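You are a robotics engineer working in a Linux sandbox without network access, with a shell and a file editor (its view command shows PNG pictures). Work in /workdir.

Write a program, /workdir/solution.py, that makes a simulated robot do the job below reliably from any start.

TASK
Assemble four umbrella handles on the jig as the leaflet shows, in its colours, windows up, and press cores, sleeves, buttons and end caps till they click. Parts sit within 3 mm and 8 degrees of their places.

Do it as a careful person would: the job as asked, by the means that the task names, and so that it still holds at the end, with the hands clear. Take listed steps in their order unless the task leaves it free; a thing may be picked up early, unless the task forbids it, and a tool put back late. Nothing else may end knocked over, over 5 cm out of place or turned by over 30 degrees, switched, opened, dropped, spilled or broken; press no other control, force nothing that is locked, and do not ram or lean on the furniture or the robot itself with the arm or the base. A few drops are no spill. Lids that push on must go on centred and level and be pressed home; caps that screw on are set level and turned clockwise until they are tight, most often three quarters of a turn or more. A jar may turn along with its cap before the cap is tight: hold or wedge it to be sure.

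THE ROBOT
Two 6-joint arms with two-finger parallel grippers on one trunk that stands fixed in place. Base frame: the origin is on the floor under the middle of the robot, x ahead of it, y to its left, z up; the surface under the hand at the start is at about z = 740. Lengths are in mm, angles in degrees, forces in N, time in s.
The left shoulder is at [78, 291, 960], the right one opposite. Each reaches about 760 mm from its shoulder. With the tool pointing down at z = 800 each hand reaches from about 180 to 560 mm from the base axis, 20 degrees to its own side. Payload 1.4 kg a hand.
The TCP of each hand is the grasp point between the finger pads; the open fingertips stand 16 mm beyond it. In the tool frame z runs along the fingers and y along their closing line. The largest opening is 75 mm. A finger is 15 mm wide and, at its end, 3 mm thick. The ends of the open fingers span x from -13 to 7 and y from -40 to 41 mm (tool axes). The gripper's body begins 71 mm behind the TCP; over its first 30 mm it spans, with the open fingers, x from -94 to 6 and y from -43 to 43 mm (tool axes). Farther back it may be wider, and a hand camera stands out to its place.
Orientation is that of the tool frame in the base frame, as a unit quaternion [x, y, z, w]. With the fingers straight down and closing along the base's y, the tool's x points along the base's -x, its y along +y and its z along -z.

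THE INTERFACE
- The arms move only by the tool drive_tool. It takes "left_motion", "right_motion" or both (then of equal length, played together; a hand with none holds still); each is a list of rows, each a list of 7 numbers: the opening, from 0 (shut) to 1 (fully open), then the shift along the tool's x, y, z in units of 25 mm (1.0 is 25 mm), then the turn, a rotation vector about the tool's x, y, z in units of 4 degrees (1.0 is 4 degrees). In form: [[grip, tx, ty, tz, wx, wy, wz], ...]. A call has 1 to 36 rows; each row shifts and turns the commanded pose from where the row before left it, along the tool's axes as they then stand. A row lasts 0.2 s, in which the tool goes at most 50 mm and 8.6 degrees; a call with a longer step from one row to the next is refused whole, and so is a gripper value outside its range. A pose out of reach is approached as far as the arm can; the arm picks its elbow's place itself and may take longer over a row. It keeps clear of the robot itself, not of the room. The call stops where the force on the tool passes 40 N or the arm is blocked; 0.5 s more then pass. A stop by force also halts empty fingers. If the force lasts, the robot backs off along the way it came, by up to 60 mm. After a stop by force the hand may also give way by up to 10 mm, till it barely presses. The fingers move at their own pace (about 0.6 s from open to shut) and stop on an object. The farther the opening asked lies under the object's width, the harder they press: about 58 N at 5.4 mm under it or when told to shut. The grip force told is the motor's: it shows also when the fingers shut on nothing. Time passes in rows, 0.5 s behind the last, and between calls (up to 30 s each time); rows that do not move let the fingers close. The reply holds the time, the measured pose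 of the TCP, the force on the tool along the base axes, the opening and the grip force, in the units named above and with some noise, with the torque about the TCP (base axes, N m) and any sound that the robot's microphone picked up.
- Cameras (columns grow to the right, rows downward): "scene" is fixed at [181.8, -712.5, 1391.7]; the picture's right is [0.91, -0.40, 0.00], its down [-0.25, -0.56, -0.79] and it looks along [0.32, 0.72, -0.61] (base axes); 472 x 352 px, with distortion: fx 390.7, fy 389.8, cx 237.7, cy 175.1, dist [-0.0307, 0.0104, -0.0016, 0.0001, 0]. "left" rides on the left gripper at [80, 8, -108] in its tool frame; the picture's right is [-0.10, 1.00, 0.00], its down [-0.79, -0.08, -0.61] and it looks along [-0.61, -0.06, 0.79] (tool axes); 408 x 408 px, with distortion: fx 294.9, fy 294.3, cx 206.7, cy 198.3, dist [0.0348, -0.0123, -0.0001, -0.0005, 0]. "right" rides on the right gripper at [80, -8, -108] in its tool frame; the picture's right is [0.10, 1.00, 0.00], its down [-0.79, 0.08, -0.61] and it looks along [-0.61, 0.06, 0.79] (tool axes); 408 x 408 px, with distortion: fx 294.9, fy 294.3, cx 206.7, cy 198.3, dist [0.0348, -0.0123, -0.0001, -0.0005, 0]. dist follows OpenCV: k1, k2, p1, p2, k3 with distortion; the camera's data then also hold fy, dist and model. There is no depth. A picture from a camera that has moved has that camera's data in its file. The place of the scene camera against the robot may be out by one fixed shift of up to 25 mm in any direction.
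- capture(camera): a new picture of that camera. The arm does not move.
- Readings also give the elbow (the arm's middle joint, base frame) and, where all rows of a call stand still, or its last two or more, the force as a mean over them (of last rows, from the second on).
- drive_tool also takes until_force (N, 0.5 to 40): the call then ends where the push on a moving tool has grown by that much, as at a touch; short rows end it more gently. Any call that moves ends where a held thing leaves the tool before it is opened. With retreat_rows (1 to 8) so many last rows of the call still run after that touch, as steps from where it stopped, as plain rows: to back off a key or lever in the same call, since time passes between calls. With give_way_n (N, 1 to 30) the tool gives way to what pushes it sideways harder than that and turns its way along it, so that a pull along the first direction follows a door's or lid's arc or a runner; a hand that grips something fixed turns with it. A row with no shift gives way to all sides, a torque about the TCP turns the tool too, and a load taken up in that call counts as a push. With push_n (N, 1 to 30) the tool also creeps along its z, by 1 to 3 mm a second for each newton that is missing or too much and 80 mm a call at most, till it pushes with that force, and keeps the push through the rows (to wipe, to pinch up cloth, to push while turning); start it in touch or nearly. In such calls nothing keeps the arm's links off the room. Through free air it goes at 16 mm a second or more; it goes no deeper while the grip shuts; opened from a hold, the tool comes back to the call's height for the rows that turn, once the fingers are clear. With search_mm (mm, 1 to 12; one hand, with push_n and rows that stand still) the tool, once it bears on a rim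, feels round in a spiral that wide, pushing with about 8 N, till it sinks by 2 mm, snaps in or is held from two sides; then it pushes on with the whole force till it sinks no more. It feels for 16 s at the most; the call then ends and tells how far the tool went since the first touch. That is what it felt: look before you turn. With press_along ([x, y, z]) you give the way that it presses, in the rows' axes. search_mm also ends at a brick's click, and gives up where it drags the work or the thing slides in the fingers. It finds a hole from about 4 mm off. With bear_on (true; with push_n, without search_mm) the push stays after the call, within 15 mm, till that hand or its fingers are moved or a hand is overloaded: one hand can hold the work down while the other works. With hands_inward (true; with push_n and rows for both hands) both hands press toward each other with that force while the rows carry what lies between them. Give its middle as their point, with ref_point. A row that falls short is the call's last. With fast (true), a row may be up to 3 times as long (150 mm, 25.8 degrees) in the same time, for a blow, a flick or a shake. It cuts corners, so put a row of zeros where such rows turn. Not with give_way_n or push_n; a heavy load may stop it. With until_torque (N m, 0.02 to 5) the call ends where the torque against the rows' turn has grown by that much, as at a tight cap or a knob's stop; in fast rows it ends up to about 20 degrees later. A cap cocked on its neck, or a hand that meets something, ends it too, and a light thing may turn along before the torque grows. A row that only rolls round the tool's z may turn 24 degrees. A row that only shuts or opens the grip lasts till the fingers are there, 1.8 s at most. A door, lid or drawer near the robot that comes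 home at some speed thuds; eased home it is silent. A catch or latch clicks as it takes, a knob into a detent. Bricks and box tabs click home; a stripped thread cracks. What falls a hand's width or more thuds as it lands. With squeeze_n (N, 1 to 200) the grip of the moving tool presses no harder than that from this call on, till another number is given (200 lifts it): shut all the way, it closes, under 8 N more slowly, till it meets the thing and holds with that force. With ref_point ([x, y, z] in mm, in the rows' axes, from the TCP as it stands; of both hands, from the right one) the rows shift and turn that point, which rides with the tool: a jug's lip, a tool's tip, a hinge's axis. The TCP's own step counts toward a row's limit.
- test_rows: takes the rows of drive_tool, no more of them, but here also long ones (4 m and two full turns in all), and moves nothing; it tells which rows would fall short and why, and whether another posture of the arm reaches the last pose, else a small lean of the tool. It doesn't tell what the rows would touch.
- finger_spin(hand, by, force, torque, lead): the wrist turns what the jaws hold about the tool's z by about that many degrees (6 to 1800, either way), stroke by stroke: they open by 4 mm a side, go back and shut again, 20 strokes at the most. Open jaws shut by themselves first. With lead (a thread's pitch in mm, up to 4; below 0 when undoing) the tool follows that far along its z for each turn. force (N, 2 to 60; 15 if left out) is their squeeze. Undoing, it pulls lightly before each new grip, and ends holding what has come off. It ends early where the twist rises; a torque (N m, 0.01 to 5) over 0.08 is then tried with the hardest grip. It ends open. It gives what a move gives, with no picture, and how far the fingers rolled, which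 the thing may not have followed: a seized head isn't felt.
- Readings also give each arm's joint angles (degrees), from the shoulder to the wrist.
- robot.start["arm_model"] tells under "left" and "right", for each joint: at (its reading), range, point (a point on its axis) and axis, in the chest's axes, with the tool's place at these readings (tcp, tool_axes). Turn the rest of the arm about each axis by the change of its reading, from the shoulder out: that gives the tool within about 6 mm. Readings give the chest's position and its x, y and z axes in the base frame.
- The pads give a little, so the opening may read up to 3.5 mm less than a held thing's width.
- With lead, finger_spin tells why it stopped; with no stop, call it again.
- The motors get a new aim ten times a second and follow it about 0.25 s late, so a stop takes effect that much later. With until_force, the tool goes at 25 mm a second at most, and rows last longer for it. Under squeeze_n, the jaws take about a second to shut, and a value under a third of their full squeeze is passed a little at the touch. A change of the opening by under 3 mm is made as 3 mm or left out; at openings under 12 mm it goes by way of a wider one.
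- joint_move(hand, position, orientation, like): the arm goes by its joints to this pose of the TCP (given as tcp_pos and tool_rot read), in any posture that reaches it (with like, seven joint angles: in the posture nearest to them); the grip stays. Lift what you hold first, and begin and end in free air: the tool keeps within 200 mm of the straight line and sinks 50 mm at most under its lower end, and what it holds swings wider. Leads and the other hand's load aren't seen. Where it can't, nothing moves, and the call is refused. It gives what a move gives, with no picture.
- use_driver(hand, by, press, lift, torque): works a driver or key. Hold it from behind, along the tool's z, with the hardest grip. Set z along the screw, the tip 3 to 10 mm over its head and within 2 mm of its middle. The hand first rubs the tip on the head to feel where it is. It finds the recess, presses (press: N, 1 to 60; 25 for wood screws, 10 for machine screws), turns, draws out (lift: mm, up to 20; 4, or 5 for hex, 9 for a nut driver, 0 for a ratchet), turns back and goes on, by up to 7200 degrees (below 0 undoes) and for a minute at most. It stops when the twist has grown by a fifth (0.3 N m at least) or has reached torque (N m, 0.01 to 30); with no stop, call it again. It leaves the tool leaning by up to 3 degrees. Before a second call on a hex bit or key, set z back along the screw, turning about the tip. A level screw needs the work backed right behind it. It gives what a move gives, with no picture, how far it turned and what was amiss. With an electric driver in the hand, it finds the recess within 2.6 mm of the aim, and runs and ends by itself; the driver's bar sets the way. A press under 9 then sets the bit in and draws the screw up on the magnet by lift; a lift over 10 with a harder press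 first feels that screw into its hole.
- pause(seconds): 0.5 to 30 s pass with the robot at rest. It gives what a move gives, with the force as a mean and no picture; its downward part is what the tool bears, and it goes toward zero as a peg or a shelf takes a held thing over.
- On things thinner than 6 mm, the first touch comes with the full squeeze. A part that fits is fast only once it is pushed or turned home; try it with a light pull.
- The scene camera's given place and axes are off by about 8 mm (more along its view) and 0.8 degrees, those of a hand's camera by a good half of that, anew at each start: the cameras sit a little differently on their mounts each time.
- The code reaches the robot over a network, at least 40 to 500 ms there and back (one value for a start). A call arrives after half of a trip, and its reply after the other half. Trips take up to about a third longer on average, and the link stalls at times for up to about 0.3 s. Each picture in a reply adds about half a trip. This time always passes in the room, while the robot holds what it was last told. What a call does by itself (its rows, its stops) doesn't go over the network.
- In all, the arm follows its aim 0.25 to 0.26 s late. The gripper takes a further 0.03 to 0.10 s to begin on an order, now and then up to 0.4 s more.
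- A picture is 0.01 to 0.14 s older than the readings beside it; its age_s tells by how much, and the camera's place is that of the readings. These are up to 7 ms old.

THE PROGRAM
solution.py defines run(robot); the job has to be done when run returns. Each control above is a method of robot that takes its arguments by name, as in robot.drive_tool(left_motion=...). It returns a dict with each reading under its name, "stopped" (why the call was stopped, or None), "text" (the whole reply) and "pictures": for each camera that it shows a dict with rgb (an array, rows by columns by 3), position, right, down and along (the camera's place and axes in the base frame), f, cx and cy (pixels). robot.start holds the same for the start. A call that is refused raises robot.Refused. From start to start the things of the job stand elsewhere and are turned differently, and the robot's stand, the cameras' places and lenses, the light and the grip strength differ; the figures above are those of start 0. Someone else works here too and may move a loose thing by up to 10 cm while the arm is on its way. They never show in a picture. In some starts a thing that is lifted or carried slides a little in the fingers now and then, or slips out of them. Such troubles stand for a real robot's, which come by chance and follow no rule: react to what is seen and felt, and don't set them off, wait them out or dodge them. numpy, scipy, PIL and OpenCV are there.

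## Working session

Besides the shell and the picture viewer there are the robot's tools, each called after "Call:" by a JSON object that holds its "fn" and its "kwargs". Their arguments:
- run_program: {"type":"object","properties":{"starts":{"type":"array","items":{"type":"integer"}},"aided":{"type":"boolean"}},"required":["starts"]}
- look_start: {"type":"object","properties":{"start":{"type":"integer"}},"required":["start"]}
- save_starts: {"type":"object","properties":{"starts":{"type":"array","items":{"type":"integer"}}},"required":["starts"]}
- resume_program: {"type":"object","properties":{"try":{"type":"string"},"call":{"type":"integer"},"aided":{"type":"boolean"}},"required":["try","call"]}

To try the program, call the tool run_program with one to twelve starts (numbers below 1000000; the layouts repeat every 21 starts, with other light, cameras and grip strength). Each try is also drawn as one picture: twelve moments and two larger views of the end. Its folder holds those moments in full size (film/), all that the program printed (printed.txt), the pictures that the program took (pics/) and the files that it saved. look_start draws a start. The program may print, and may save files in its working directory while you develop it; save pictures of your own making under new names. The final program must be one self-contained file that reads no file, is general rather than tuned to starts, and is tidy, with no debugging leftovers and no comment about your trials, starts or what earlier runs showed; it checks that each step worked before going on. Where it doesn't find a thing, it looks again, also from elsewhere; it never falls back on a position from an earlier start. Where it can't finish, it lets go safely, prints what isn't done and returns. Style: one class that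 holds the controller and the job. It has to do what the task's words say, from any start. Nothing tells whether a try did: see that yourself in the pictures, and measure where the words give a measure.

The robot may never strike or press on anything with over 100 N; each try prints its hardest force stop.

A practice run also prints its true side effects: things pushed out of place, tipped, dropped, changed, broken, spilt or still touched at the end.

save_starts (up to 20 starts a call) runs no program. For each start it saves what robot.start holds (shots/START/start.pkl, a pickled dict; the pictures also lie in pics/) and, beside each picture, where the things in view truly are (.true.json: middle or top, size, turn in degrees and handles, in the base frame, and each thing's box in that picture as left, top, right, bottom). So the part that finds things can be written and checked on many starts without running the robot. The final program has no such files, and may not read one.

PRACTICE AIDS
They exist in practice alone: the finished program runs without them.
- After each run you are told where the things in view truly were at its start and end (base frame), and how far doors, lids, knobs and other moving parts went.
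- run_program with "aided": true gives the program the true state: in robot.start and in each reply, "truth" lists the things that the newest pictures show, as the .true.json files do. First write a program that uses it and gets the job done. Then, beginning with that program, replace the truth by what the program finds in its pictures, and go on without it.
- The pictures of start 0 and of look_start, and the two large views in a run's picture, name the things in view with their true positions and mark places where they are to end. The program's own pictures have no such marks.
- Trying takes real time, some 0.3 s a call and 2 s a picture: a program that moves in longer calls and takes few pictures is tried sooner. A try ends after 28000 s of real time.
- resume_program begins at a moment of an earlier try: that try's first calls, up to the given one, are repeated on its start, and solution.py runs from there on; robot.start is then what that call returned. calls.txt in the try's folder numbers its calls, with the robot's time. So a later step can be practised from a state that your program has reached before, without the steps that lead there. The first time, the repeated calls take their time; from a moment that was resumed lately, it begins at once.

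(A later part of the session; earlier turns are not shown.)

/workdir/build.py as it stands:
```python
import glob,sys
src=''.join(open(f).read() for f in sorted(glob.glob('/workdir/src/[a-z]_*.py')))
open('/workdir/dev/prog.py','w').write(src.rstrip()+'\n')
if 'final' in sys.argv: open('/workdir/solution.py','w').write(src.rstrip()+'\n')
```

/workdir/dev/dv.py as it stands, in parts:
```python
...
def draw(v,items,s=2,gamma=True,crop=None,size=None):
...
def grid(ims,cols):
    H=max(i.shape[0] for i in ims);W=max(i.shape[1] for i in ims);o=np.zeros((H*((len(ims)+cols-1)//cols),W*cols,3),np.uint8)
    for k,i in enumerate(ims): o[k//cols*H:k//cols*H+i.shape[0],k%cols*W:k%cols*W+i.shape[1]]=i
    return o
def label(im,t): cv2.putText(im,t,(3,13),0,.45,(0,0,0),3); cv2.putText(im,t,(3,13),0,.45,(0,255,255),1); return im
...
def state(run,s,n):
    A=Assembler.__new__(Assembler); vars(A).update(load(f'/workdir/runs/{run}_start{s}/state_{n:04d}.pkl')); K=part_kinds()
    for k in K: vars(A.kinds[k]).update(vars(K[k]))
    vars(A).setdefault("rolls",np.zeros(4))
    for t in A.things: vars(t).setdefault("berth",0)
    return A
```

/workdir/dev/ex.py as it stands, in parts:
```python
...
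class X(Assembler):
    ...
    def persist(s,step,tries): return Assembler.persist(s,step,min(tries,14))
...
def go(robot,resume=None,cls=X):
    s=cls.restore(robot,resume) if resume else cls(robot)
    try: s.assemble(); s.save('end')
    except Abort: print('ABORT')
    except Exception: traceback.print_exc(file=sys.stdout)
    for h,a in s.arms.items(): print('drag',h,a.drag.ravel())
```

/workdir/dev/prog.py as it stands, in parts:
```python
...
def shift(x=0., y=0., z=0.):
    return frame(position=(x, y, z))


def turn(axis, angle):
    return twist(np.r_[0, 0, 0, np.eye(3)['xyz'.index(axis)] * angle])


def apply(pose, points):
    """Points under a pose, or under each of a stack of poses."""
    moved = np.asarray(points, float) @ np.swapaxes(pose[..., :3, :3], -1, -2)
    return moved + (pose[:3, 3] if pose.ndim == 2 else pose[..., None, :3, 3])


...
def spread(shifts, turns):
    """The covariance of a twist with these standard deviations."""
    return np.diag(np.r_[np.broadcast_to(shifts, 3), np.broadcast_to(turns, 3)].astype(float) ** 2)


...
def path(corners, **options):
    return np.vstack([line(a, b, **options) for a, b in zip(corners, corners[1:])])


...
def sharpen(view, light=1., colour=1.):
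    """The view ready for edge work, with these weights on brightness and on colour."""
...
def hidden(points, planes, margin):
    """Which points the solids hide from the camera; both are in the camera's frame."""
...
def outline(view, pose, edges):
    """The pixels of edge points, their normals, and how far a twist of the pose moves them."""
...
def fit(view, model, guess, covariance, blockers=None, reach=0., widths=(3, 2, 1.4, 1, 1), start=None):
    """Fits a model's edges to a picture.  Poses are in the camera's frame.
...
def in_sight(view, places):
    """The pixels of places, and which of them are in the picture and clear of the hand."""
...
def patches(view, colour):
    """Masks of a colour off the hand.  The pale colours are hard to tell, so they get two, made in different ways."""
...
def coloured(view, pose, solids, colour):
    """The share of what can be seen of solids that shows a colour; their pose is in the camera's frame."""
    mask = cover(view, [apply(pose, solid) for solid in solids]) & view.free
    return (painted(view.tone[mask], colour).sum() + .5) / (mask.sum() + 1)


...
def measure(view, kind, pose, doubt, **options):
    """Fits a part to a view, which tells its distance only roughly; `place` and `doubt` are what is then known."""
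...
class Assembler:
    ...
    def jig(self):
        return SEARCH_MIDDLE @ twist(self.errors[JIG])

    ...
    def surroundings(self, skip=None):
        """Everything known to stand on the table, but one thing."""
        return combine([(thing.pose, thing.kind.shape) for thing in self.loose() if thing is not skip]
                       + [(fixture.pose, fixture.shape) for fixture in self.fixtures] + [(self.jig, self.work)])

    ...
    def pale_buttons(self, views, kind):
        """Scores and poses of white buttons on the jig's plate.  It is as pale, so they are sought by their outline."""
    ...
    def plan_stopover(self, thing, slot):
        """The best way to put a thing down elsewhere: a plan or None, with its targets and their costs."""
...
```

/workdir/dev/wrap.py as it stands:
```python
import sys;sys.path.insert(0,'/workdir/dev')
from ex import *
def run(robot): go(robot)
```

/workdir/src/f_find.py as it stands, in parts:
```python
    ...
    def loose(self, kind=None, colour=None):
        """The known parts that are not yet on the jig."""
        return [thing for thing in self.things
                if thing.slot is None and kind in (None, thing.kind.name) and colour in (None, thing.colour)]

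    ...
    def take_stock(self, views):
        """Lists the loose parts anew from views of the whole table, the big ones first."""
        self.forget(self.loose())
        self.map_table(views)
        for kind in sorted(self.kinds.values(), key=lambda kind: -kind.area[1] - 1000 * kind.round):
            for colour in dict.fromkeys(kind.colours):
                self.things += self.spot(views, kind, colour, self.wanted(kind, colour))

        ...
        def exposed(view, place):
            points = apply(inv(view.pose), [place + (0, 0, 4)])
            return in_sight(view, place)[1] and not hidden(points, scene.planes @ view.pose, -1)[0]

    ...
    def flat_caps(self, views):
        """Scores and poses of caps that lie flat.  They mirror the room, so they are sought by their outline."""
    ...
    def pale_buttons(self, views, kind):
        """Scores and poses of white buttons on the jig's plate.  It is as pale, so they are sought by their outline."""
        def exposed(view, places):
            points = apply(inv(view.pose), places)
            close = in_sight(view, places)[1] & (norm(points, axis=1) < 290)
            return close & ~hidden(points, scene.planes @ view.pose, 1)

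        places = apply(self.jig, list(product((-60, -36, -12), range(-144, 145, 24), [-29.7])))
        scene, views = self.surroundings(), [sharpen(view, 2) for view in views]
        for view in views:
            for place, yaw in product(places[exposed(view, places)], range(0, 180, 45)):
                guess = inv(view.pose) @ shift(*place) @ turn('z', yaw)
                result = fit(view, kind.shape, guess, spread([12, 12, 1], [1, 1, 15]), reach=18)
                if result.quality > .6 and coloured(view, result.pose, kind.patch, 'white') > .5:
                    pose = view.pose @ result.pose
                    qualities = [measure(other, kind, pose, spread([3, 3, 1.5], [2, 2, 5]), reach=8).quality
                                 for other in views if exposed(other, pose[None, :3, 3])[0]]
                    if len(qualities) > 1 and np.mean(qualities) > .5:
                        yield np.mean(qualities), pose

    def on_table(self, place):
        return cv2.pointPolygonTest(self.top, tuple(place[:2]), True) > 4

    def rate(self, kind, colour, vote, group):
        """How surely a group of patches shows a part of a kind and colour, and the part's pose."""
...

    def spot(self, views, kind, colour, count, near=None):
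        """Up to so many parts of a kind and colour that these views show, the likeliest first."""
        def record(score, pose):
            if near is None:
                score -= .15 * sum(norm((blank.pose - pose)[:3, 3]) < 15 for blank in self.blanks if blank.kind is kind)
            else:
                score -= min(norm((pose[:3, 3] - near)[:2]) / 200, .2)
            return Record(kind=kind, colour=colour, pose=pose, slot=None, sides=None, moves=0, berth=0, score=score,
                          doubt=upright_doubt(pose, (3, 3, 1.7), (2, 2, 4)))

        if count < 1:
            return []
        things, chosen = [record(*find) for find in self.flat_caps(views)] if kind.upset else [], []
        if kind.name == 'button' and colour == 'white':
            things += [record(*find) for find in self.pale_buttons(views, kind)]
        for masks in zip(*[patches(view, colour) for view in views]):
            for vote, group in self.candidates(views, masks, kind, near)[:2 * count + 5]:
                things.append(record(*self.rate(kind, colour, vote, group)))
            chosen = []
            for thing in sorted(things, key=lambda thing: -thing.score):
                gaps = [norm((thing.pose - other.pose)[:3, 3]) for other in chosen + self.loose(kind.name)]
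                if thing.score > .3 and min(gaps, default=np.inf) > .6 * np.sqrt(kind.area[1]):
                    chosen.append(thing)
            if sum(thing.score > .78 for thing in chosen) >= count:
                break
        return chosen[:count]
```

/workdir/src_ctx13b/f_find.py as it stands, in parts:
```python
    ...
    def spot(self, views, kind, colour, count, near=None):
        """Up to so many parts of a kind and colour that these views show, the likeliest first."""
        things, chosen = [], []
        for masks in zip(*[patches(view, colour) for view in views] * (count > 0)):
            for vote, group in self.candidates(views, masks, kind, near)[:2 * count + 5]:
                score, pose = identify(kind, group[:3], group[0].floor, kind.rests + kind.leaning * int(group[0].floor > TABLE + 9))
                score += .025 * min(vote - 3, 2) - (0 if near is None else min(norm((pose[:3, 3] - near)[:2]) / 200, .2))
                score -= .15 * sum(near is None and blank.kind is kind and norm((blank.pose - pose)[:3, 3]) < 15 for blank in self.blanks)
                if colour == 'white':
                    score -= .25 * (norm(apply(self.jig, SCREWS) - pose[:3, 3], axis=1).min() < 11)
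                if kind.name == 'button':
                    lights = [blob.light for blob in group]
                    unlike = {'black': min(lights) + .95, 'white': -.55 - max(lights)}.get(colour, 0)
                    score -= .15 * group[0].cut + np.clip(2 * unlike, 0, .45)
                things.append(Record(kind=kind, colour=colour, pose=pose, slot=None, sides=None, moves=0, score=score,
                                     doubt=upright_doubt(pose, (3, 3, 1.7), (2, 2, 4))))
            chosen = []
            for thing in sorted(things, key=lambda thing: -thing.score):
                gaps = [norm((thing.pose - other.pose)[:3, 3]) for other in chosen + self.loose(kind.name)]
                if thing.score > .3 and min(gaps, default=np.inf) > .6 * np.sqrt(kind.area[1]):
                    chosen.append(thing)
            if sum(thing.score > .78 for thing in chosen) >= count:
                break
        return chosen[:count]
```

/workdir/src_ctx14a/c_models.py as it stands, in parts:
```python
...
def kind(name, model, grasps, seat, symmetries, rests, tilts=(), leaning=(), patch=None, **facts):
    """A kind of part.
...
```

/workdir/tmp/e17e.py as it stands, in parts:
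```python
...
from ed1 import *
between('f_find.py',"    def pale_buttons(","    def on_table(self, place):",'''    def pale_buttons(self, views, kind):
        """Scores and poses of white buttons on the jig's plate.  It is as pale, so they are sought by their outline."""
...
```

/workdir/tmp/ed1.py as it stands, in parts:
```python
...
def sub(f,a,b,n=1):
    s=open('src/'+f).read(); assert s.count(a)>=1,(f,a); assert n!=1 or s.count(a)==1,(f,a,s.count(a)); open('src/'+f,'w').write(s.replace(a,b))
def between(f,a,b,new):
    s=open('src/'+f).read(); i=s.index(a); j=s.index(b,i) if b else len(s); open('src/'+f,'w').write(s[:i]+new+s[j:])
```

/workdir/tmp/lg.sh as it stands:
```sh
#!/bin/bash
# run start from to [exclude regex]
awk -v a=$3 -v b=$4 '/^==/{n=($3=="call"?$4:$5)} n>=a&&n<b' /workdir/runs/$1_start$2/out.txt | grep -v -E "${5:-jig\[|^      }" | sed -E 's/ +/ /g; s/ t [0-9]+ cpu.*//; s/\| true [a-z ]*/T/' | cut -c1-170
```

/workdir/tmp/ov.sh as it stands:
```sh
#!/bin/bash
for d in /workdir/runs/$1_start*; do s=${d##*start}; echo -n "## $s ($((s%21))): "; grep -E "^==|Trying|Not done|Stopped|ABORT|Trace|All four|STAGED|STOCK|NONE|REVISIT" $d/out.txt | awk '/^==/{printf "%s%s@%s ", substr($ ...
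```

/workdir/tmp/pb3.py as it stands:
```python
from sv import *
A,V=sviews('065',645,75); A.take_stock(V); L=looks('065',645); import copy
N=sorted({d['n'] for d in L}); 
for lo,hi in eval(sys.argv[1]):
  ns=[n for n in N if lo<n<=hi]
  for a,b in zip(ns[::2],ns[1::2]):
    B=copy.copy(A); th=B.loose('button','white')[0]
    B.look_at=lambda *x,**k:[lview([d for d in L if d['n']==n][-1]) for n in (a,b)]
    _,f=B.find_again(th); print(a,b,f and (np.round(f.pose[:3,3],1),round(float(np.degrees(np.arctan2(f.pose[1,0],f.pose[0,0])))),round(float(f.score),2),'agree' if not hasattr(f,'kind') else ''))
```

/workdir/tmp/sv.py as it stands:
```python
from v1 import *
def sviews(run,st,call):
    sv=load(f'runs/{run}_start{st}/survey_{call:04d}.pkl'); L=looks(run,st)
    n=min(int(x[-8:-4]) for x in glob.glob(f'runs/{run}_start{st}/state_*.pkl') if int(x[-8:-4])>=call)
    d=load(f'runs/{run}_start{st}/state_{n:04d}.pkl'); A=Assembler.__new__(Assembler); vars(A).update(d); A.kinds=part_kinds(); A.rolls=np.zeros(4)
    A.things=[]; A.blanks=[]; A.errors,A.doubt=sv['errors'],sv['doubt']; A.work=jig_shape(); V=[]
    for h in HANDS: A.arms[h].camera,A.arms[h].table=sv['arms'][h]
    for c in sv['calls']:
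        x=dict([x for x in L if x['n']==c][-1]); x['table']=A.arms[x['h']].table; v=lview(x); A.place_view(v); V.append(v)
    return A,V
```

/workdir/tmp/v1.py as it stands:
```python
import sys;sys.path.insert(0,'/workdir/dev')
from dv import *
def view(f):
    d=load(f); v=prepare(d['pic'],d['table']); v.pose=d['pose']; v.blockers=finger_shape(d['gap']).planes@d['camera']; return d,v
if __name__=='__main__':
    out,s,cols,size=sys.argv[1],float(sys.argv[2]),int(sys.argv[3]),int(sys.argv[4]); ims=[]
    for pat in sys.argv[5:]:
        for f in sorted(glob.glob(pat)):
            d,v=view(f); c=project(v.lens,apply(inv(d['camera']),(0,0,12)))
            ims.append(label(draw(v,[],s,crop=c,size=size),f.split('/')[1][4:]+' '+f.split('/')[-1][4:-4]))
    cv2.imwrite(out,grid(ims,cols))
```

```bash
cd /workdir && bash tmp/ov.sh 069; bash tmp/lg.sh 069 648 0 1250 'jig\[|^      |settle|locate|grip\[|slide|nudge' | head -70
```

```text
## 648 (18): cle@958 NONE but1@975 SURVEY NONE but1@1040 SURVEY NONE but1@1105 SURVEY NONE but1@1170 SURVEY NONE but1@1236 SURVEY [fingers missed the button] but1@1309 NONE but1@1321 SURVEY NONE but1@1386 SURVEY [button is not where it was] but1@1455 NONE but1@1467 SURVEY NONE but1@1532 SURVEY NONE but1@1598 SURVEY NONE but1@1666 SURVEY NONE but1@1731 SURVEY NONE but2@1797 but3@1858 cap0@1924 cap2@1963 cap3@2006 [Not done: button of handle] end@2052 
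== clear call 958
 inspect[958+17] white button (492 111 805) yaw 1 tilt 1 s0.81 -> NONE T(488 109 805) yaw -4.0 tilt 23
== button 1 call 975
STOCK call 1028 fixtures [[319.0, 318.0, 745.0], [359.0, -239.0, 745.0], 'tray (466 -248 754) yaw -6 tilt 1', [534.0, 397.0, 745.0], [698.0, 702.0, 880.0], [734.0, 18.0, 
 inspect[1028+12] white button (517 43 752) yaw 92 tilt 1 s0.61 -> NONE T(488 109 805) yaw -4.0 tilt 23
== button 1 call 1040
STOCK call 1093 fixtures [[319.0, 319.0, 745.0], [359.0, -238.0, 745.0], 'tray (466 -248 755) yaw -6 tilt 1', [534.0, 397.0, 745.0], [696.0, 703.0, 880.0], [730.0, -41.0,
 inspect[1093+12] white button (521 80 752) yaw -0 tilt 0 s0.64 -> NONE T(488 109 805) yaw -4.0 tilt 23
== button 1 call 1105
STOCK call 1158 fixtures [[319.0, 319.0, 745.0], [359.0, -239.0, 745.0], 'tray (466 -248 755) yaw -6 tilt 1', [535.0, 397.0, 745.0], [708.0, 698.0, 880.0], [729.0, -15.0,
 inspect[1158+12] white button (459 151 752) yaw 1 tilt 1 s0.72 -> NONE T(494 191 803) yaw -1.0 tilt 5
== button 1 call 1170
STOCK call 1224 fixtures [[319.0, 320.0, 745.0], [359.0, -239.0, 745.0], 'tray (466 -248 754) yaw -6 tilt 1', [534.0, 398.0, 745.0], [698.0, 703.0, 880.0], [728.0, 26.0, 
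 inspect[1224+12] white button (630 190 749) yaw 85 tilt 2 s0.49 -> NONE T(494 191 803) yaw -1.0 tilt 5
== button 1 call 1236
STOCK call 1289 fixtures [[319.0, 320.0, 745.0], [358.0, -239.0, 745.0], 'tray (466 -249 754) yaw -6 tilt 1', [534.0, 397.0, 745.0], [693.0, 704.0, 880.0], [730.0, 29.0, 
 inspect[1289+8] white button (461 219 752) yaw 0 tilt 1 s0.68 -> (453 221 752) yaw 90 tilt 1 s0.59 | no truth near
 pick[1297] left cost 1.0 w 11.2 open 25.2 [-0.2 0. 16.8 0. -5. 0. ] tool [ 5. -4. 90.]
 floor -0.35
Trying again: the fingers missed the button
 in pick < fit_part < persist call 1307
```

```bash
cd /workdir && cat > tmp/pb4.py <<'EOF'
from sv import *
ims=[]
for call,stn in ((1028,975),(1093,1040),(1158,1105),(1289,1236)):
    A,V=sviews('069',648,call); B=state('069',648,stn); A.work=B.work; A.things=B.things; k=A.kinds['button']
    P=sorted(A.pale_buttons(V,k),key=lambda x:-x[0]); print(call,[(round(float(q),2),np.round(p[:3,3]).tolist()) for q,p in P[:3]])
    for q,p in P[:1]:
        n=0
        for v in V:
            pt=apply(inv(v.pose),p[None,:3,3])
            if in_sight(v,p[None,:3,3])[1][0] and norm(pt)<290 and not hidden(pt,A.surroundings().planes@v.pose,1)[0] and n<3:
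                r=measure(sharpen(v,2),k,p,spread([3,3,1.5],[2,2,5]),reach=8); n+=1
                ims.append(label(draw(v,[(r.pose,k.shape)],4,size=240),'%d %.2f %.0f'%(v.n,r.quality,r.support)))
if ims: cv2.imwrite('tmp/o.png',grid(ims,5))
EOF
python tmp/pb4.py
```

```text
1028 [(0.56, [517.0, 46.0, 752.0]), (0.52, [517.0, 117.0, 752.0])]
1093 [(0.64, [521.0, 81.0, 752.0]), (0.59, [519.0, 79.0, 751.0]), (0.58, [518.0, 81.0, 752.0])]
1158 []
1289 [(0.68, [461.0, 219.0, 752.0]), (0.66, [459.0, 222.0, 752.0])]
```

View /workdir/tmp/o.png

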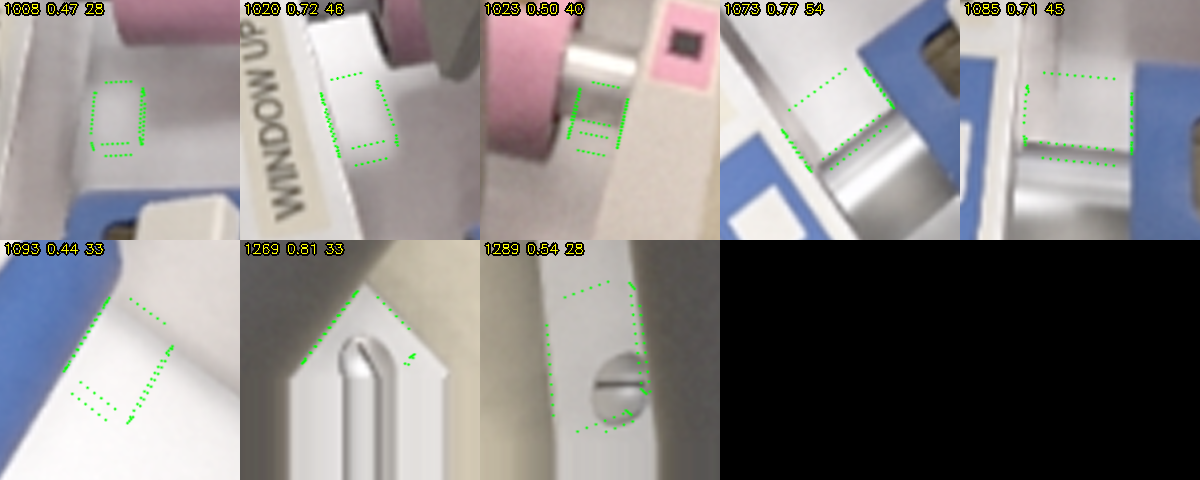

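```bash
cd /workdir && python - <<'EOF'
import sys; sys.path.insert(0,'tmp')
from ed1 import *
sub('f_find.py',"        if kind.name == 'button' and colour == 'white':\n","        if kind.name == 'button' and colour == 'white' and all(thing.slot is None for thing in self.things):\n")
sub('f_find.py',"white buttons on the jig's plate.  It is as pale, so they are sought by their outline.","white buttons on the bare jig.  It is as pale, so they are sought by their outline.")
EOF
python build.py; cat > solution.py <<'EOF'
import sys;sys.path.insert(0,'/workdir/dev')
from ex import *
class Y(X):
    def assemble(s):
        k=s.kinds['button']; s.persist(partial(s.fit_part,k,1),4)
def run(robot): go(robot,'/workdir/runs/065_start648/state_0958.pkl',Y)
EOF
bash tmp/lg.sh 069 648 1797 1924 'jig\[|^      |settle|locate|grip\[|slide|nudge' | head -30
```

```text
== button 2 call 1797
 inspect[1797+4] black button (455 -316 763) yaw 104 tilt 89 s0.80 -> (459 -318 755) yaw -13 tilt 177 s0.79 T(459 -317 754) yaw -12.0 tilt 0
 pick[1801] right cost 2.0 w 11.2 open 25.2 [ -1.9 0. 17.4 0. -20. 0. ] tool [ -5. -18. -12.]
 floor -1.73
 mount[1814]
 touch 0.14
 entered[1834] [0. 0.]
 poke [ 0.85 0.83 -0.21] T(494 30 804) yaw 1.0 tilt 3 at [495.76 31.25 807.99]
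 [1847] REPLY heard: snap
 press[1848] True of 42.0 [-1.96 -0.34 -0.92]
 BUTTON[1837] True 2
 MOUNTED button 2 clicks 10
== button 3 call 1858
 inspect[1858+4] yellow button (465 -456 744) yaw 76 tilt 3 s0.96 -> (469 -458 744) yaw 76 tilt 2 s0.91 T(466 -455 744) yaw -102.0 tilt 0
 pick[1862] right cost 0.0 w 11.2 open 25.2 [ -0.8 0. 17.1 0. -10. 0. ] tool [ 4. -8. 76.]
 floor 0.16
 mount[1878]
 touch -0.39
 entered[1898] [0. 0.]
 poke [3.66 2.49 0.03] T(493 -51 804) yaw -179.0 tilt 1 at [496.23 -48.65 807.9 ]
 [1911] REPLY heard: snap
 press[1912] True of 42.0 [-0.94 0.64 -1.23]
 BUTTON[1901] True 3
 MOUNTED button 3 clicks 11
```

Call:
{"fn": "resume_program", "kwargs": {"try": "065_start648", "call": 958, "aided": true}}

```text
start 648: the program ran to its end; ended at 1436 s after 96 calls; force stops 0; side effects: none; picture: runs/070_start648/film.png
truly, at the start (base frame, mm): beige catch middle [374.0, -1.0, 753.0], turned -146.0 degrees; beige catch middle [504.0, 10.0, 761.0], turned 133.0 degrees; beige catch middle [345.0, 62.0, 753.0], turned 130.0 degrees; beige catch middle [368.0, -427.0, 753.0], turned 106.0 degrees; sprung core middle [359.0, -147.0, 767.0], turned 180.0 degrees; sprung core middle [359.0, -209.0, 767.0], turned -180.0 degrees; sprung core middle [359.0, -271.0, 767.0], turned 180.0 degrees; sprung core middle [359.0, -333.0, 767.0], turned 180.0 degrees; black grip sleeve middle [316.0, 285.0, 770.0], turned 179.0 degrees; blue grip sleeve middle [318.0, 409.0, 770.0], turned 179.0 degrees; pink grip sleeve middle [317.0, 347.0, 770.0], turned 179.0 degrees; teal grip sleeve middle [315.0, 223.0, 770.0], turned 179.0 degrees; red button middle [292.0, -285.0, 744.0], turned 146.0 degrees; white button middle [572.0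, -374.0, 744.0], turned -33.0 degrees; black button middle [459.0, -317.0, 754.0], turned -12.0 degrees; end cap middle [517.0, 370.0, 770.0], turned 179.0 degrees
truly, at the end (base frame, mm): beige catch middle [495.0, 30.0, 786.0], turned -180.0 degrees; beige catch middle [494.0, 190.0, 786.0], turned 180.0 degrees; beige catch middle [494.0, 109.0, 786.0], turned 180.0 degrees; sprung core middle [483.0, 30.0, 782.0], turned 91.0 degrees; black grip sleeve middle [468.0, 190.0, 782.0], turned -92.0 degrees; blue grip sleeve middle [468.0, 110.0, 782.0], turned 106.0 degrees; pink grip sleeve middle [468.0, 30.0, 782.0], turned -94.0 degrees; red button middle [494.0, 191.0, 803.0], turned -1.0 degrees; white button middle [493.0, 109.0, 803.0], turned -1.0 degrees; black button middle [459.0, -317.0, 754.0], turned -12.0 degrees; yellow button middle [466.0, -455.0, 744.0], turned -102.0 degrees; end cap middle [517.0, 370.0, 770.0], turned 179.0 degrees; end cap middle [585.0, 473.0, 770.0], turned 179.0 degrees; end cap middle [551.0, 422.0, 770.0], turned 179.0 degrees; end cap middle [483.0, 319.0, 770.0], turned 179.0 degrees; leaflet middle [732.0, -5.0, 873.0], turned -87.0 degrees
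```

```bash
cd /workdir && bash tmp/lg.sh 070 648 0 1250 'jig\[|^      |locate|grip\[|slide|nudge' | head -50
```

```text
== button 1 call 958
 REVISIT white button (492 111 805) yaw 1 tilt 1 s0.81
 settle 0.50 in 2 
 poke [ 1.91 -0.63 -5.42] T(488 109 805) yaw -4.0 tilt 23 at [495.24 111.03 808.14]
 FIND BUTTON (487 109 806) yaw 7 tilt 24 T(486 108 806) yaw 5.0 tilt 22
 stage? white button (487 109 806) yaw 7 tilt 24 s0.81 direct None
 pick[973] left cost 2.3 w 11.2 open 25.2 [ -7.1 0. 13.2 0. -30. 0. ] tool [ 21. -17. -0.]
 settle 0.96 in 2 
 settle 0.63 in 0 
 STAGED white button (356 465 744) yaw 45 tilt 1 s0.81 call 991
 BUTTON[964] True None
== button 1 call 991
 inspect[991+4] white button (356 465 744) yaw 45 tilt 1 s0.81 -> (358 466 743) yaw 45 tilt 1 s0.79 T(357 466 744) yaw 44.0 tilt 0
 pick[995] left cost 0.0 w 11.2 open 25.2 [ -0.8 0. 17.1 0. -10. 0. ] tool [ 5. -9. 45.]
 floor -1.13
 settle 0.96 in 4 
 mount[1009]
 touch 0.97
 settle 2.32 in 4 [ 0.9 -0.61 0.86 -0.35 -0.36 -0.43]
 settle 0.93 in 4 
 entered[1029] [0. 0.]
 settle 0.81 in 1 
 poke [-2.76 1.41 0.17] T(495 109 804) yaw 0.0 tilt 2 at [495.24 111.01 808.13]
 [1042] REPLY heard: snap
 press[1043] True of 42.0 [-0.04 0.77 -1.21]
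 settle 0.80 in 2 
 BUTTON[1032] True 1
 MOUNTED button 1 clicks 10
== end call 1054
drag left [-0.03 -0.08 0.24 0.07 0.07 -0.09 -0.13 -0.09 0.09 -0.05 -0.07 0.08]
drag right [ 0.03 -0.3 0.11 -0.01 0.11 -0.05 -0.1 0.07 -0.14 0.07 0.05 0.02]
```

```bash
cd /workdir && cp dev/wrap.py solution.py && python build.py && cp -r src src_ctx17b && df -h /workdir | tail -1
```

```text
/dev/vda        252G   17G   65G  20% /
```

Call:
{"fn": "run_program", "kwargs": {"starts": [840,842,844,845,849,852,854,855,856,857,858,859], "aided": true}}

```text
start 840: the simulator could not run this start; take another

start 842: the simulator could not run this start; take another

start 844: the program ran to its end; ended at 2082 s after 1226 calls; force stops 0; side effects: none; picture: runs/071_start844/film.png
truly, at the start (base frame, mm): beige catch middle [548.0, -164.0, 753.0], turned 136.0 degrees; beige catch middle [387.0, 60.0, 753.0], turned 89.0 degrees; beige catch middle [381.0, 100.0, 753.0], turned -85.0 degrees; beige catch middle [417.0, -142.0, 753.0], turned -119.0 degrees; sprung core middle [319.0, -155.0, 767.0], turned 175.0 degrees; sprung core middle [314.0, -217.0, 767.0], turned 175.0 degrees; sprung core middle [309.0, -278.0, 767.0], turned 175.0 degrees; sprung core middle [304.0, -340.0, 767.0], turned 175.0 degrees; black grip sleeve middle [344.0, 269.0, 770.0], turned -165.0 degrees; blue grip sleeve middle [312.0, 389.0, 770.0], turned -165.0 degrees; pink grip sleeve middle [328.0, 329.0, 770.0], turned -165.0 degrees; teal grip sleeve middle [360.0, 209.0, 770.0], turned -165.0 degrees; red button middle [525.0, -363.0, 746.0], turned -176.0 degrees; white button middle [288.0, -401.0, 744.0], turned 178.0 degrees; black button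 middle [512.0, -63.0, 752.0], turned -27.0 degrees; yellow button middle [460.0, -263.0, 754.0], turned 58.0 degrees
truly, at the end (base frame, mm): black grip sleeve middle [468.0, 140.0, 782.0], turned 98.0 degrees; blue grip sleeve middle [468.0, 60.0, 782.0], turned 95.0 degrees; pink grip sleeve middle [468.0, -20.0, 782.0], turned 104.0 degrees; teal grip sleeve middle [468.0, -100.0, 782.0], turned 106.0 degrees; red button middle [494.0, 139.0, 803.0], turned -179.0 degrees; white button middle [494.0, 60.0, 803.0], turned -180.0 degrees; black button middle [494.0, -20.0, 803.0], turned 179.0 degrees; yellow button middle [495.0, -99.0, 803.0], turned 0.0 degrees; end cap middle [425.0, -20.0, 782.0], turned 93.0 degrees; end cap middle [425.0, 60.0, 782.0], turned 93.0 degrees; end cap middle [425.0, 140.0, 782.0], turned -125.0 degrees; end cap middle [425.0, -100.0, 782.0], turned -98.0 degrees; core holder middle [312.0, -247.0, 750.0], turned -95.0 degrees; sleeve holder middle [338.0, 300.0, 747.0], turned -75.0 degrees; ring holder middle [463.0, -325.0, 751.0], turned -89.0 degrees; cap holder middle [510.0, 318.0, 749.0], turned -93.0 degrees

start 845: the program ran to its end; ended at 1782 s after 1110 calls; force stops 1, the hardest at 40 N; side effects: none; picture: runs/071_start845/film.png
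truly, at the start (base frame, mm): beige catch middle [516.0, -522.0, 753.0], turned 135.0 degrees; beige catch middle [381.0, 54.0, 753.0], turned -46.0 degrees; beige catch middle [278.0, -174.0, 753.0], turned -102.0 degrees; beige catch middle [283.0, -345.0, 753.0], turned -145.0 degrees; sprung core middle [359.0, -197.0, 767.0], turned 180.0 degrees; sprung core middle [359.0, -259.0, 767.0], turned -180.0 degrees; sprung core middle [359.0, -321.0, 767.0], turned 180.0 degrees; sprung core middle [359.0, -383.0, 767.0], turned 180.0 degrees; black grip sleeve middle [346.0, 309.0, 770.0], turned 175.0 degrees; teal grip sleeve middle [341.0, 248.0, 770.0], turned 175.0 degrees; red button middle [477.0, -400.0, 754.0], turned -56.0 degrees; white button middle [320.0, -132.0, 744.0], turned -139.0 degrees; yellow button middle [566.0, -299.0, 744.0], turned -36.0 degrees; end cap middle [480.0, 294.0, 770.0], turned -137.0 degrees; end cap middle [459.0, 416.0, 770.0], turned -137.0 degrees; end cap middle [469.0, 355.0, 770.0], turned -137.0 degrees
truly, at the end (base frame, mm): black grip sleeve middle [468.0, 140.0, 782.0], turned -91.0 degrees; blue grip sleeve middle [468.0, 60.0, 782.0], turned 96.0 degrees; pink grip sleeve middle [468.0, -20.0, 782.0], turned 174.0 degrees; teal grip sleeve middle [468.0, -100.0, 782.0], turned 100.0 degrees; red button middle [495.0, 137.0, 803.0], turned 0.0 degrees; white button middle [495.0, 59.0, 803.0], turned 0.0 degrees; black button middle [493.0, -20.0, 803.0], turned -1.0 degrees; yellow button middle [495.0, -100.0, 803.0], turned 0.0 degrees; end cap middle [425.0, -20.0, 782.0], turned -92.0 degrees; end cap middle [425.0, 60.0, 782.0], turned 95.0 degrees; end cap middle [425.0, -100.0, 782.0], turned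 -103.0 degrees; end cap middle [425.0, 140.0, 782.0], turned 91.0 degrees; core holder middle [360.0, -290.0, 750.0], turned -90.0 degrees; ring holder middle [479.0, -293.0, 751.0], turned -91.0 degrees; sleeve holder middle [351.0, 340.0, 747.0], turned -95.0 degrees; cap holder middle [475.0, 324.0, 749.0], turned -80.0 degrees

start 849: the simulator could not run this start; take another

start 852: the simulator could not run this start; take another

start 854: the simulator could not run this start; take another

start 855: the simulator could not run this start; take another

start 856: the simulator could not run this start; take another

start 857: the simulator could not run this start; take another

start 858: the program ran to its end; ended at 2415 s after 1328 calls; force stops 0; side effects: none; picture: runs/071_start858/film.png
truly, at the start (base frame, mm): beige catch middle [374.0, -1.0, 753.0], turned -146.0 degrees; beige catch middle [504.0, 10.0, 761.0], turned 133.0 degrees; beige catch middle [345.0, 62.0, 753.0], turned 130.0 degrees; beige catch middle [368.0, -427.0, 753.0], turned 106.0 degrees; sprung core middle [359.0, -147.0, 767.0], turned 180.0 degrees; sprung core middle [359.0, -209.0, 767.0], turned -180.0 degrees; sprung core middle [359.0, -271.0, 767.0], turned 180.0 degrees; sprung core middle [359.0, -333.0, 767.0], turned 180.0 degrees; black grip sleeve middle [316.0, 285.0, 770.0], turned 179.0 degrees; blue grip sleeve middle [318.0, 409.0, 770.0], turned 179.0 degrees; pink grip sleeve middle [317.0, 347.0, 770.0], turned 179.0 degrees; teal grip sleeve middle [315.0, 223.0, 770.0], turned 179.0 degrees; red button middle [292.0, -285.0, 744.0], turned 146.0 degrees; white button middle [572.0, -374.0, 744.0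], turned -33.0 degrees; black button middle [459.0, -317.0, 754.0], turned -12.0 degrees; end cap middle [517.0, 370.0, 770.0], turned 179.0 degrees
truly, at the end (base frame, mm): black grip sleeve middle [468.0, 190.0, 782.0], turned -93.0 degrees; blue grip sleeve middle [468.0, 110.0, 782.0], turned 101.0 degrees; pink grip sleeve middle [468.0, 30.0, 782.0], turned -93.0 degrees; teal grip sleeve middle [468.0, -50.0, 782.0], turned -94.0 degrees; red button middle [495.0, 189.0, 803.0], turned 0.0 degrees; white button middle [494.0, 110.0, 803.0], turned -180.0 degrees; black button middle [495.0, 28.0, 803.0], turned 0.0 degrees; yellow button middle [495.0, -51.0, 803.0], turned 0.0 degrees; end cap middle [425.0, -50.0, 782.0], turned 125.0 degrees; end cap middle [425.0, 110.0, 782.0], turned -136.0 degrees; end cap middle [425.0, 30.0, 782.0], turned -92.0 degrees; end cap middle [425.0, 190.0, 782.0], turned -93.0 degrees; core holder middle [360.0, -240.0, 750.0], turned -90.0 degrees; sleeve holder middle [319.0, 316.0, 747.0], turned -91.0 degrees; ring holder middle [470.0, -248.0, 751.0], turned -96.0 degrees; cap holder middle [533.0, 396.0, 749.0], turned -123.0 degrees

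start 859: the program ran to its end; ended at 1948 s after 1134 calls; force stops 0; side effects: none; picture: runs/071_start859/film.png
truly, at the start (base frame, mm): beige catch middle [443.0, -175.0, 751.0], turned 82.0 degrees; beige catch middle [487.0, 118.0, 761.0], turned 116.0 degrees; beige catch middle [629.0, -374.0, 753.0], turned 14.0 degrees; beige catch middle [397.0, 122.0, 753.0], turned 5.0 degrees; sprung core middle [346.0, -110.0, 767.0], turned -180.0 degrees; sprung core middle [346.0, -172.0, 767.0], turned -180.0 degrees; sprung core middle [347.0, -234.0, 767.0], turned -180.0 degrees; sprung core middle [347.0, -296.0, 767.0], turned -180.0 degrees; black grip sleeve middle [349.0, 391.0, 770.0], turned 172.0 degrees; blue grip sleeve middle [365.0, 514.0, 770.0], turned 172.0 degrees; pink grip sleeve middle [357.0, 452.0, 770.0], turned 172.0 degrees; teal grip sleeve middle [340.0, 329.0, 770.0], turned 172.0 degrees; red button middle [316.0, 18.0, 744.0], turned -128.0 degrees; white button middle [378.0, -378.0, 744.0], turned 36.0 degrees; black button middle [459.0, 29.0, 752.0], turned 143.0 degrees; yellow button middle [259.0, -56.0, 744.0], turned -48.0 degrees
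truly, at the end (base frame, mm): black grip sleeve middle [468.0, 240.0, 782.0], turned -104.0 degrees; blue grip sleeve middle [468.0, 160.0, 782.0], turned -92.0 degrees; pink grip sleeve middle [468.0, 80.0, 782.0], turned -104.0 degrees; teal grip sleeve middle [468.0, 0.0, 782.0], turned -123.0 degrees; red button middle [495.0, 240.0, 803.0], turned 0.0 degrees; white button middle [495.0, 159.0, 803.0], turned 0.0 degrees; black button middle [495.0, 80.0, 803.0], turned 180.0 degrees; yellow button middle [493.0, -1.0, 803.0], turned 180.0 degrees; end cap middle [425.0, 160.0, 782.0], turned -90.0 degrees; end cap middle [425.0, 0.0, 782.0], turned -96.0 degrees; end cap middle [425.0, 240.0, 782.0], turned 93.0 degrees; end cap middle [425.0, 80.0, 782.0], turned 93.0 degrees; core holder middle [348.0, -203.0, 750.0], turned -90.0 degrees; sleeve holder middle [355.0, 421.0, 747.0], turned -98.0 degrees; cap holder middle [564.0, 357.0, 749.0], turned -70.0 degrees; ring holder middle [558.0, -166.0, 751.0], turned -88.0 degrees
```

```bash
cd /workdir && bash tmp/ov.sh 071
```

```text
## 840 (0): 
## 842 (2): 
## 844 (4): SURVEY cle@78 S cor0@102 cor1@144 cor2@205 cor3@243 cat0@278 cat1@312 cat2@375 cat3@406 sle0@462 sle1@503 sle2@544 sle3@582 but0@624 S but0@646 S but0@754 S but0@777 but1@839 S but1@860 but2@917 but3@982 S but3@1005 cap0@1065 cap1@1103 cap2@1144 cap3@1180 [All four handles are assem] end@1226 
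## 845 (5): SURVEY cor0@82 [core sits askew in the fin] cor0@108 cor1@147 cor2@183 cor3@227 cat0@271 cat1@308 cat2@368 cat3@401 sle0@433 sle1@492 sle2@536 sle3@578 but0@625 [fingers do not get round t] but0@644 S but0@669 but1@730 but2@792 S but2@816 but3@873 [arm met something on its w] but3@890 cap0@946 cap1@983 cap2@1025 cap3@1067 [All four handles are assem] end@1110 
## 849 (9): 
## 852 (12): 
## 854 (14): 
## 855 (15): 
## 856 (16): 
## 857 (17): 
## 858 (18): SURVEY SURVEY SURVEY cle@187 S S cor0@237 cor1@283 cor2@320 cor3@367 cat0@413 cat1@458 cat2@546 cat3@588 sle1@623 sle2@669 sle3@725 sle0@771 but0@833 S but0@855 but1@918 [fingers missed the button] but1@939 S but1@961 but2@1026 [fingers missed the button] but2@1045 but3@1111 cap0@1168 cap1@1212 cap2@1251 cap3@1283 [All four handles are assem] end@1328 
## 859 (19): SURVEY cle@75 S S cor0@122 cor1@170 cor2@220 cor3@258 cat0@295 cat1@338 cat2@392 cat3@427 S cat3@455 S cat3@484 sle0@527 sle1@573 sle2@616 sle3@666 but0@704 but1@756 S but1@779 but2@843 but3@902 cap0@966 cap1@1011 cap2@1057 cap3@1093 [All four handles are assem] end@1134 
```

```bash
cd /workdir && for s in 840 842 849 852 854 855 856 857 844 845 858 859; do echo "$s: $(ls runs/071_start$s | tr '\n' ' ' | cut -c1-100) | $(ls runs/071_start$s/pics 2>/dev/null | wc -l) pics | $(stat -c %y runs/071_start$s/start.pkl 2>/dev/null | cut -c12-19) .. $(ls -t runs/071_start$s/* -d | head -1 | xargs stat -c %y | cut -c12-19) | $(tail -1 runs/071_start$s/out.txt 2>/dev/null | cut -c1-80)"; done; free -m; ps aux --sort=-rss | head -5 | cut -c1-160
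```

```text
840: looks.pkl out.txt pics printed.txt solution.py start.pkl survey_0082.pkl  | 88 pics | 10:28:24 .. 10:30:12 |    jig[82] True [ 0.16  0.15 -0.12  0.02 -0.01  0.02]
842: looks.pkl out.txt pics printed.txt solution.py start.pkl survey_0079.pkl  | 88 pics | 10:28:07 .. 10:29:42 |    jig[79] True [-0.19  0.17 -0.08  0.    0.02  0.  ]
849: looks.pkl out.txt pics printed.txt solution.py start.pkl survey_0077.pkl  | 84 pics | 10:28:22 .. 10:29:51 |    jig[77] True [ 0.03  0.22 -0.01 -0.02 -0.    0.02]
852: looks.pkl out.txt pics printed.txt solution.py start.pkl survey_0078.pkl  | 84 pics | 10:28:35 .. 10:30:20 |    jig[78] True [-0.02  0.16 -0.06  0.   -0.02 -0.01]
854: looks.pkl out.txt pics printed.txt solution.py start.pkl survey_0082.pkl  | 92 pics | 10:28:35 .. 10:30:17 |    jig[82] True [-0.03  0.13 -0.06 -0.01 -0.01  0.  ]
855: looks.pkl out.txt pics printed.txt solution.py start.pkl survey_0076.pkl  | 84 pics | 10:28:35 .. 10:30:17 |    jig[76] True [ 0.04  0.13 -0.09  0.03  0.    0.01]
856: looks.pkl out.txt pics printed.txt solution.py start.pkl survey_0078.pkl  | 84 pics | 10:28:23 .. 10:30:00 |    jig[78] True [-0.26  0.2   0.09  0.    0.    0.01]
857: looks.pkl out.txt pics printed.txt solution.py start.pkl survey_0082.pkl  | 88 pics | 10:28:07 .. 10:29:52 |    jig[82] True [ 0.16  0.12 -0.04  0.01 -0.02  0.01]
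844: calls.txt film film.png looks.pkl out.txt pics printed.txt solution.py start.pkl state_0078.pkl stat | 612 pics | 10:28:07 .. 11:09:32 | drag right [-0.03  0.13 -0.14  0.01 -0.02 -0.06 -0.09  0.    0.06 -0.01 -0.06  0
845: calls.txt film film.png looks.pkl out.txt pics printed.txt solution.py start.pkl state_0082.pkl stat | 568 pics | 10:28:35 .. 11:05:53 | drag right [-0.    0.09 -0.07  0.   -0.03 -0.05 -0.04 -0.08  0.06  0.09  0.01 -0
858: calls.txt film film.png looks.pkl out.txt pics printed.txt solution.py start.pkl state_0187.pkl stat | 720 pics | 10:28:24 .. 11:12:51 | drag right [-0.01  0.14 -0.17  0.13 -0.04 -0.02 -0.03  0.01  0.24  0.28  0.03 -0
859: calls.txt film film.png looks.pkl out.txt pics printed.txt solution.py start.pkl state_0075.pkl stat | 570 pics | 10:28:07 .. 11:07:01 | drag right [-0.01  0.09 -0.09  0.03 -0.08 -0.06 -0.05 -0.09  0.03  0.13  0.13  0
               total        used        free      shared  buff/cache   available
Mem:            3984         412        3221          13         622        3571
Swap:              0           0           0
USER       PID %CPU %MEM    VSZ   RSS TTY      STAT START   TIME COMMAND
root         1  0.8  0.3  67404 15028 ?        S<Ll Jan03   7:26 /process_api --firecracker-init --addr 0.0.0.0:2024 --max-ws-buffer-size 32768 --block-local-co
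agent    27342  0.0  0.1   7112  4236 ?        R    11:13   0:00 ps aux --sort=-rss
agent     2114  0.0  0.0   6224  3704 ?        Ss   Jan03   0:01 bash /dev/fd/3
```

```bash
cd /workdir && for r in 071_start844 071_start859 065_start645 065_start631; do grep -m1 "^==" runs/$r/out.txt; done; dmesg 2>/dev/null | grep -i -E "oom|killed" | tail -3
```

```text
== clear  call 78 t 148 cpu 57 MB 595
== clear  call 75 t 134 cpu 22 MB 610
== clear  call 150 t 313 cpu 26 MB 309
== clear  call 74 t 122 cpu 14 MB 311
```

```bash
cd /workdir && cat > tmp/e17f.py <<'EOF'
import sys; sys.path.insert(0,'tmp')
from ed1 import *
between('f_find.py',"        scene, views = self.surroundings(), [sharpen(view, 2) for view in views]","    def on_table(self, place):",'''        scene, finds = self.surroundings(), []
        views = [view for view in views if exposed(view, places).any()]
        for view in (sharpen(view, 2) for view in views):
            for place, yaw in product(places[exposed(view, places)], range(0, 180, 45)):
                guess = inv(view.pose) @ shift(*place) @ turn('z', yaw)
                result = fit(view, kind.shape, guess, spread([12, 12, 1], [1, 1, 15]), reach=18)
                if result.quality > .6 and coloured(view, result.pose, kind.patch, 'white') > .5:
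                    finds.append(([], view.pose @ result.pose))
        for view in (sharpen(view, 2) for view in views):
            for scores, pose in finds:
                if exposed(view, pose[None, :3, 3])[0]:
                    scores.append(measure(view, kind, pose, spread([3, 3, 1.5], [2, 2, 5]), reach=8).quality)
        return [(np.mean(scores), pose) for scores, pose in finds if len(scores) > 1 and np.mean(scores) > .5]

''')
sub('f_find.py',"    def spot(self, views,",'''    def searches(self, views, kind, colour, count, near):
        """Lists of the scores and poses of parts, each from another way of looking for them."""
        flat = list(self.flat_caps(views)) if kind.upset else []
        for masks in zip(*[patches(view, colour) for view in views]):
            candidates = self.candidates(views, masks, kind, near)[:2 * count + 5]
            yield flat + [self.rate(kind, colour, vote, group) for vote, group in candidates]
        if kind.name == 'button' and colour == 'white' and all(thing.slot is None for thing in self.things):
            yield self.pale_buttons(views, kind)

    def spot(self, views,''')
between('f_find.py',"        if count < 1:\n","            for thing in sorted(things, key=lambda thing: -thing.score):",'''        things, chosen = [], []
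        for finds in self.searches(views, kind, colour, count, near) if count > 0 else []:
            things, chosen = things + [record(*find) for find in finds], []
''')
EOF
python tmp/e17f.py && python build.py && tail -24 src/f_find.py && cat > tmp/mem.py <<'EOF'
from sv import *
import resource
mb=lambda: resource.getrusage(0).ru_maxrss//1024
print('import',mb()); A,V=sviews('065',645,75); print('views',len(V),mb()); t=time.time(); A.take_stock(V); print('stock',mb(),time.time()-t,[(np.round(w.pose[:3,3]),w.score) for w in A.loose('button','white')],len(A.things))
del V
th=A.loose('button')[0]; A.plan_stopover(th,1); print('plan',mb())
EOF
python tmp/mem.py; python tmp/pb3.py "[(138,150),(177,189)]"
```

```text
            yield flat + [self.rate(kind, colour, vote, group) for vote, group in candidates]
        if kind.name == 'button' and colour == 'white' and all(thing.slot is None for thing in self.things):
            yield self.pale_buttons(views, kind)

    def spot(self, views, kind, colour, count, near=None):
        """Up to so many parts of a kind and colour that these views show, the likeliest first."""
        def record(score, pose):
            if near is None:
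                score -= .15 * sum(norm((blank.pose - pose)[:3, 3]) < 15 for blank in self.blanks if blank.kind is kind)
            else:
                score -= min(norm((pose[:3, 3] - near)[:2]) / 200, .2)
            return Record(kind=kind, colour=colour, pose=pose, slot=None, sides=None, moves=0, berth=0, score=score,
                          doubt=upright_doubt(pose, (3, 3, 1.7), (2, 2, 4)))

        things, chosen = [], []
        for finds in self.searches(views, kind, colour, count, near) if count > 0 else []:
            things, chosen = things + [record(*find) for find in finds], []
            for thing in sorted(things, key=lambda thing: -thing.score):
                gaps = [norm((thing.pose - other.pose)[:3, 3]) for other in chosen + self.loose(kind.name)]
                if thing.score > .3 and min(gaps, default=np.inf) > .6 * np.sqrt(kind.area[1]):
                    chosen.append(thing)
            if sum(thing.score > .78 for thing in chosen) >= count:
                break
        return chosen[:count]
import 94
views 39 270
stock 314 12.826096296310425 [(array([511., 114., 752.]), np.float64(0.7073063111964385))] 20
plan 314
140 142 (array([511.3, 114.2, 752.1]), 3, 0.68, '')
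144 146 (array([511.4, 114. , 752.3]), 4, 0.71, '')
148 150 (array([511.4, 114.2, 752. ]), 3, 0.67, '')
179 181 (array([510.4, 114.1, 751.8]), 1, 0.69, '')
183 185 (array([510.8, 113.5, 751.9]), 5, 0.67, '')
187 189 (array([511.1, 114.3, 752.3]), 6, 0.71, 'agree')
```

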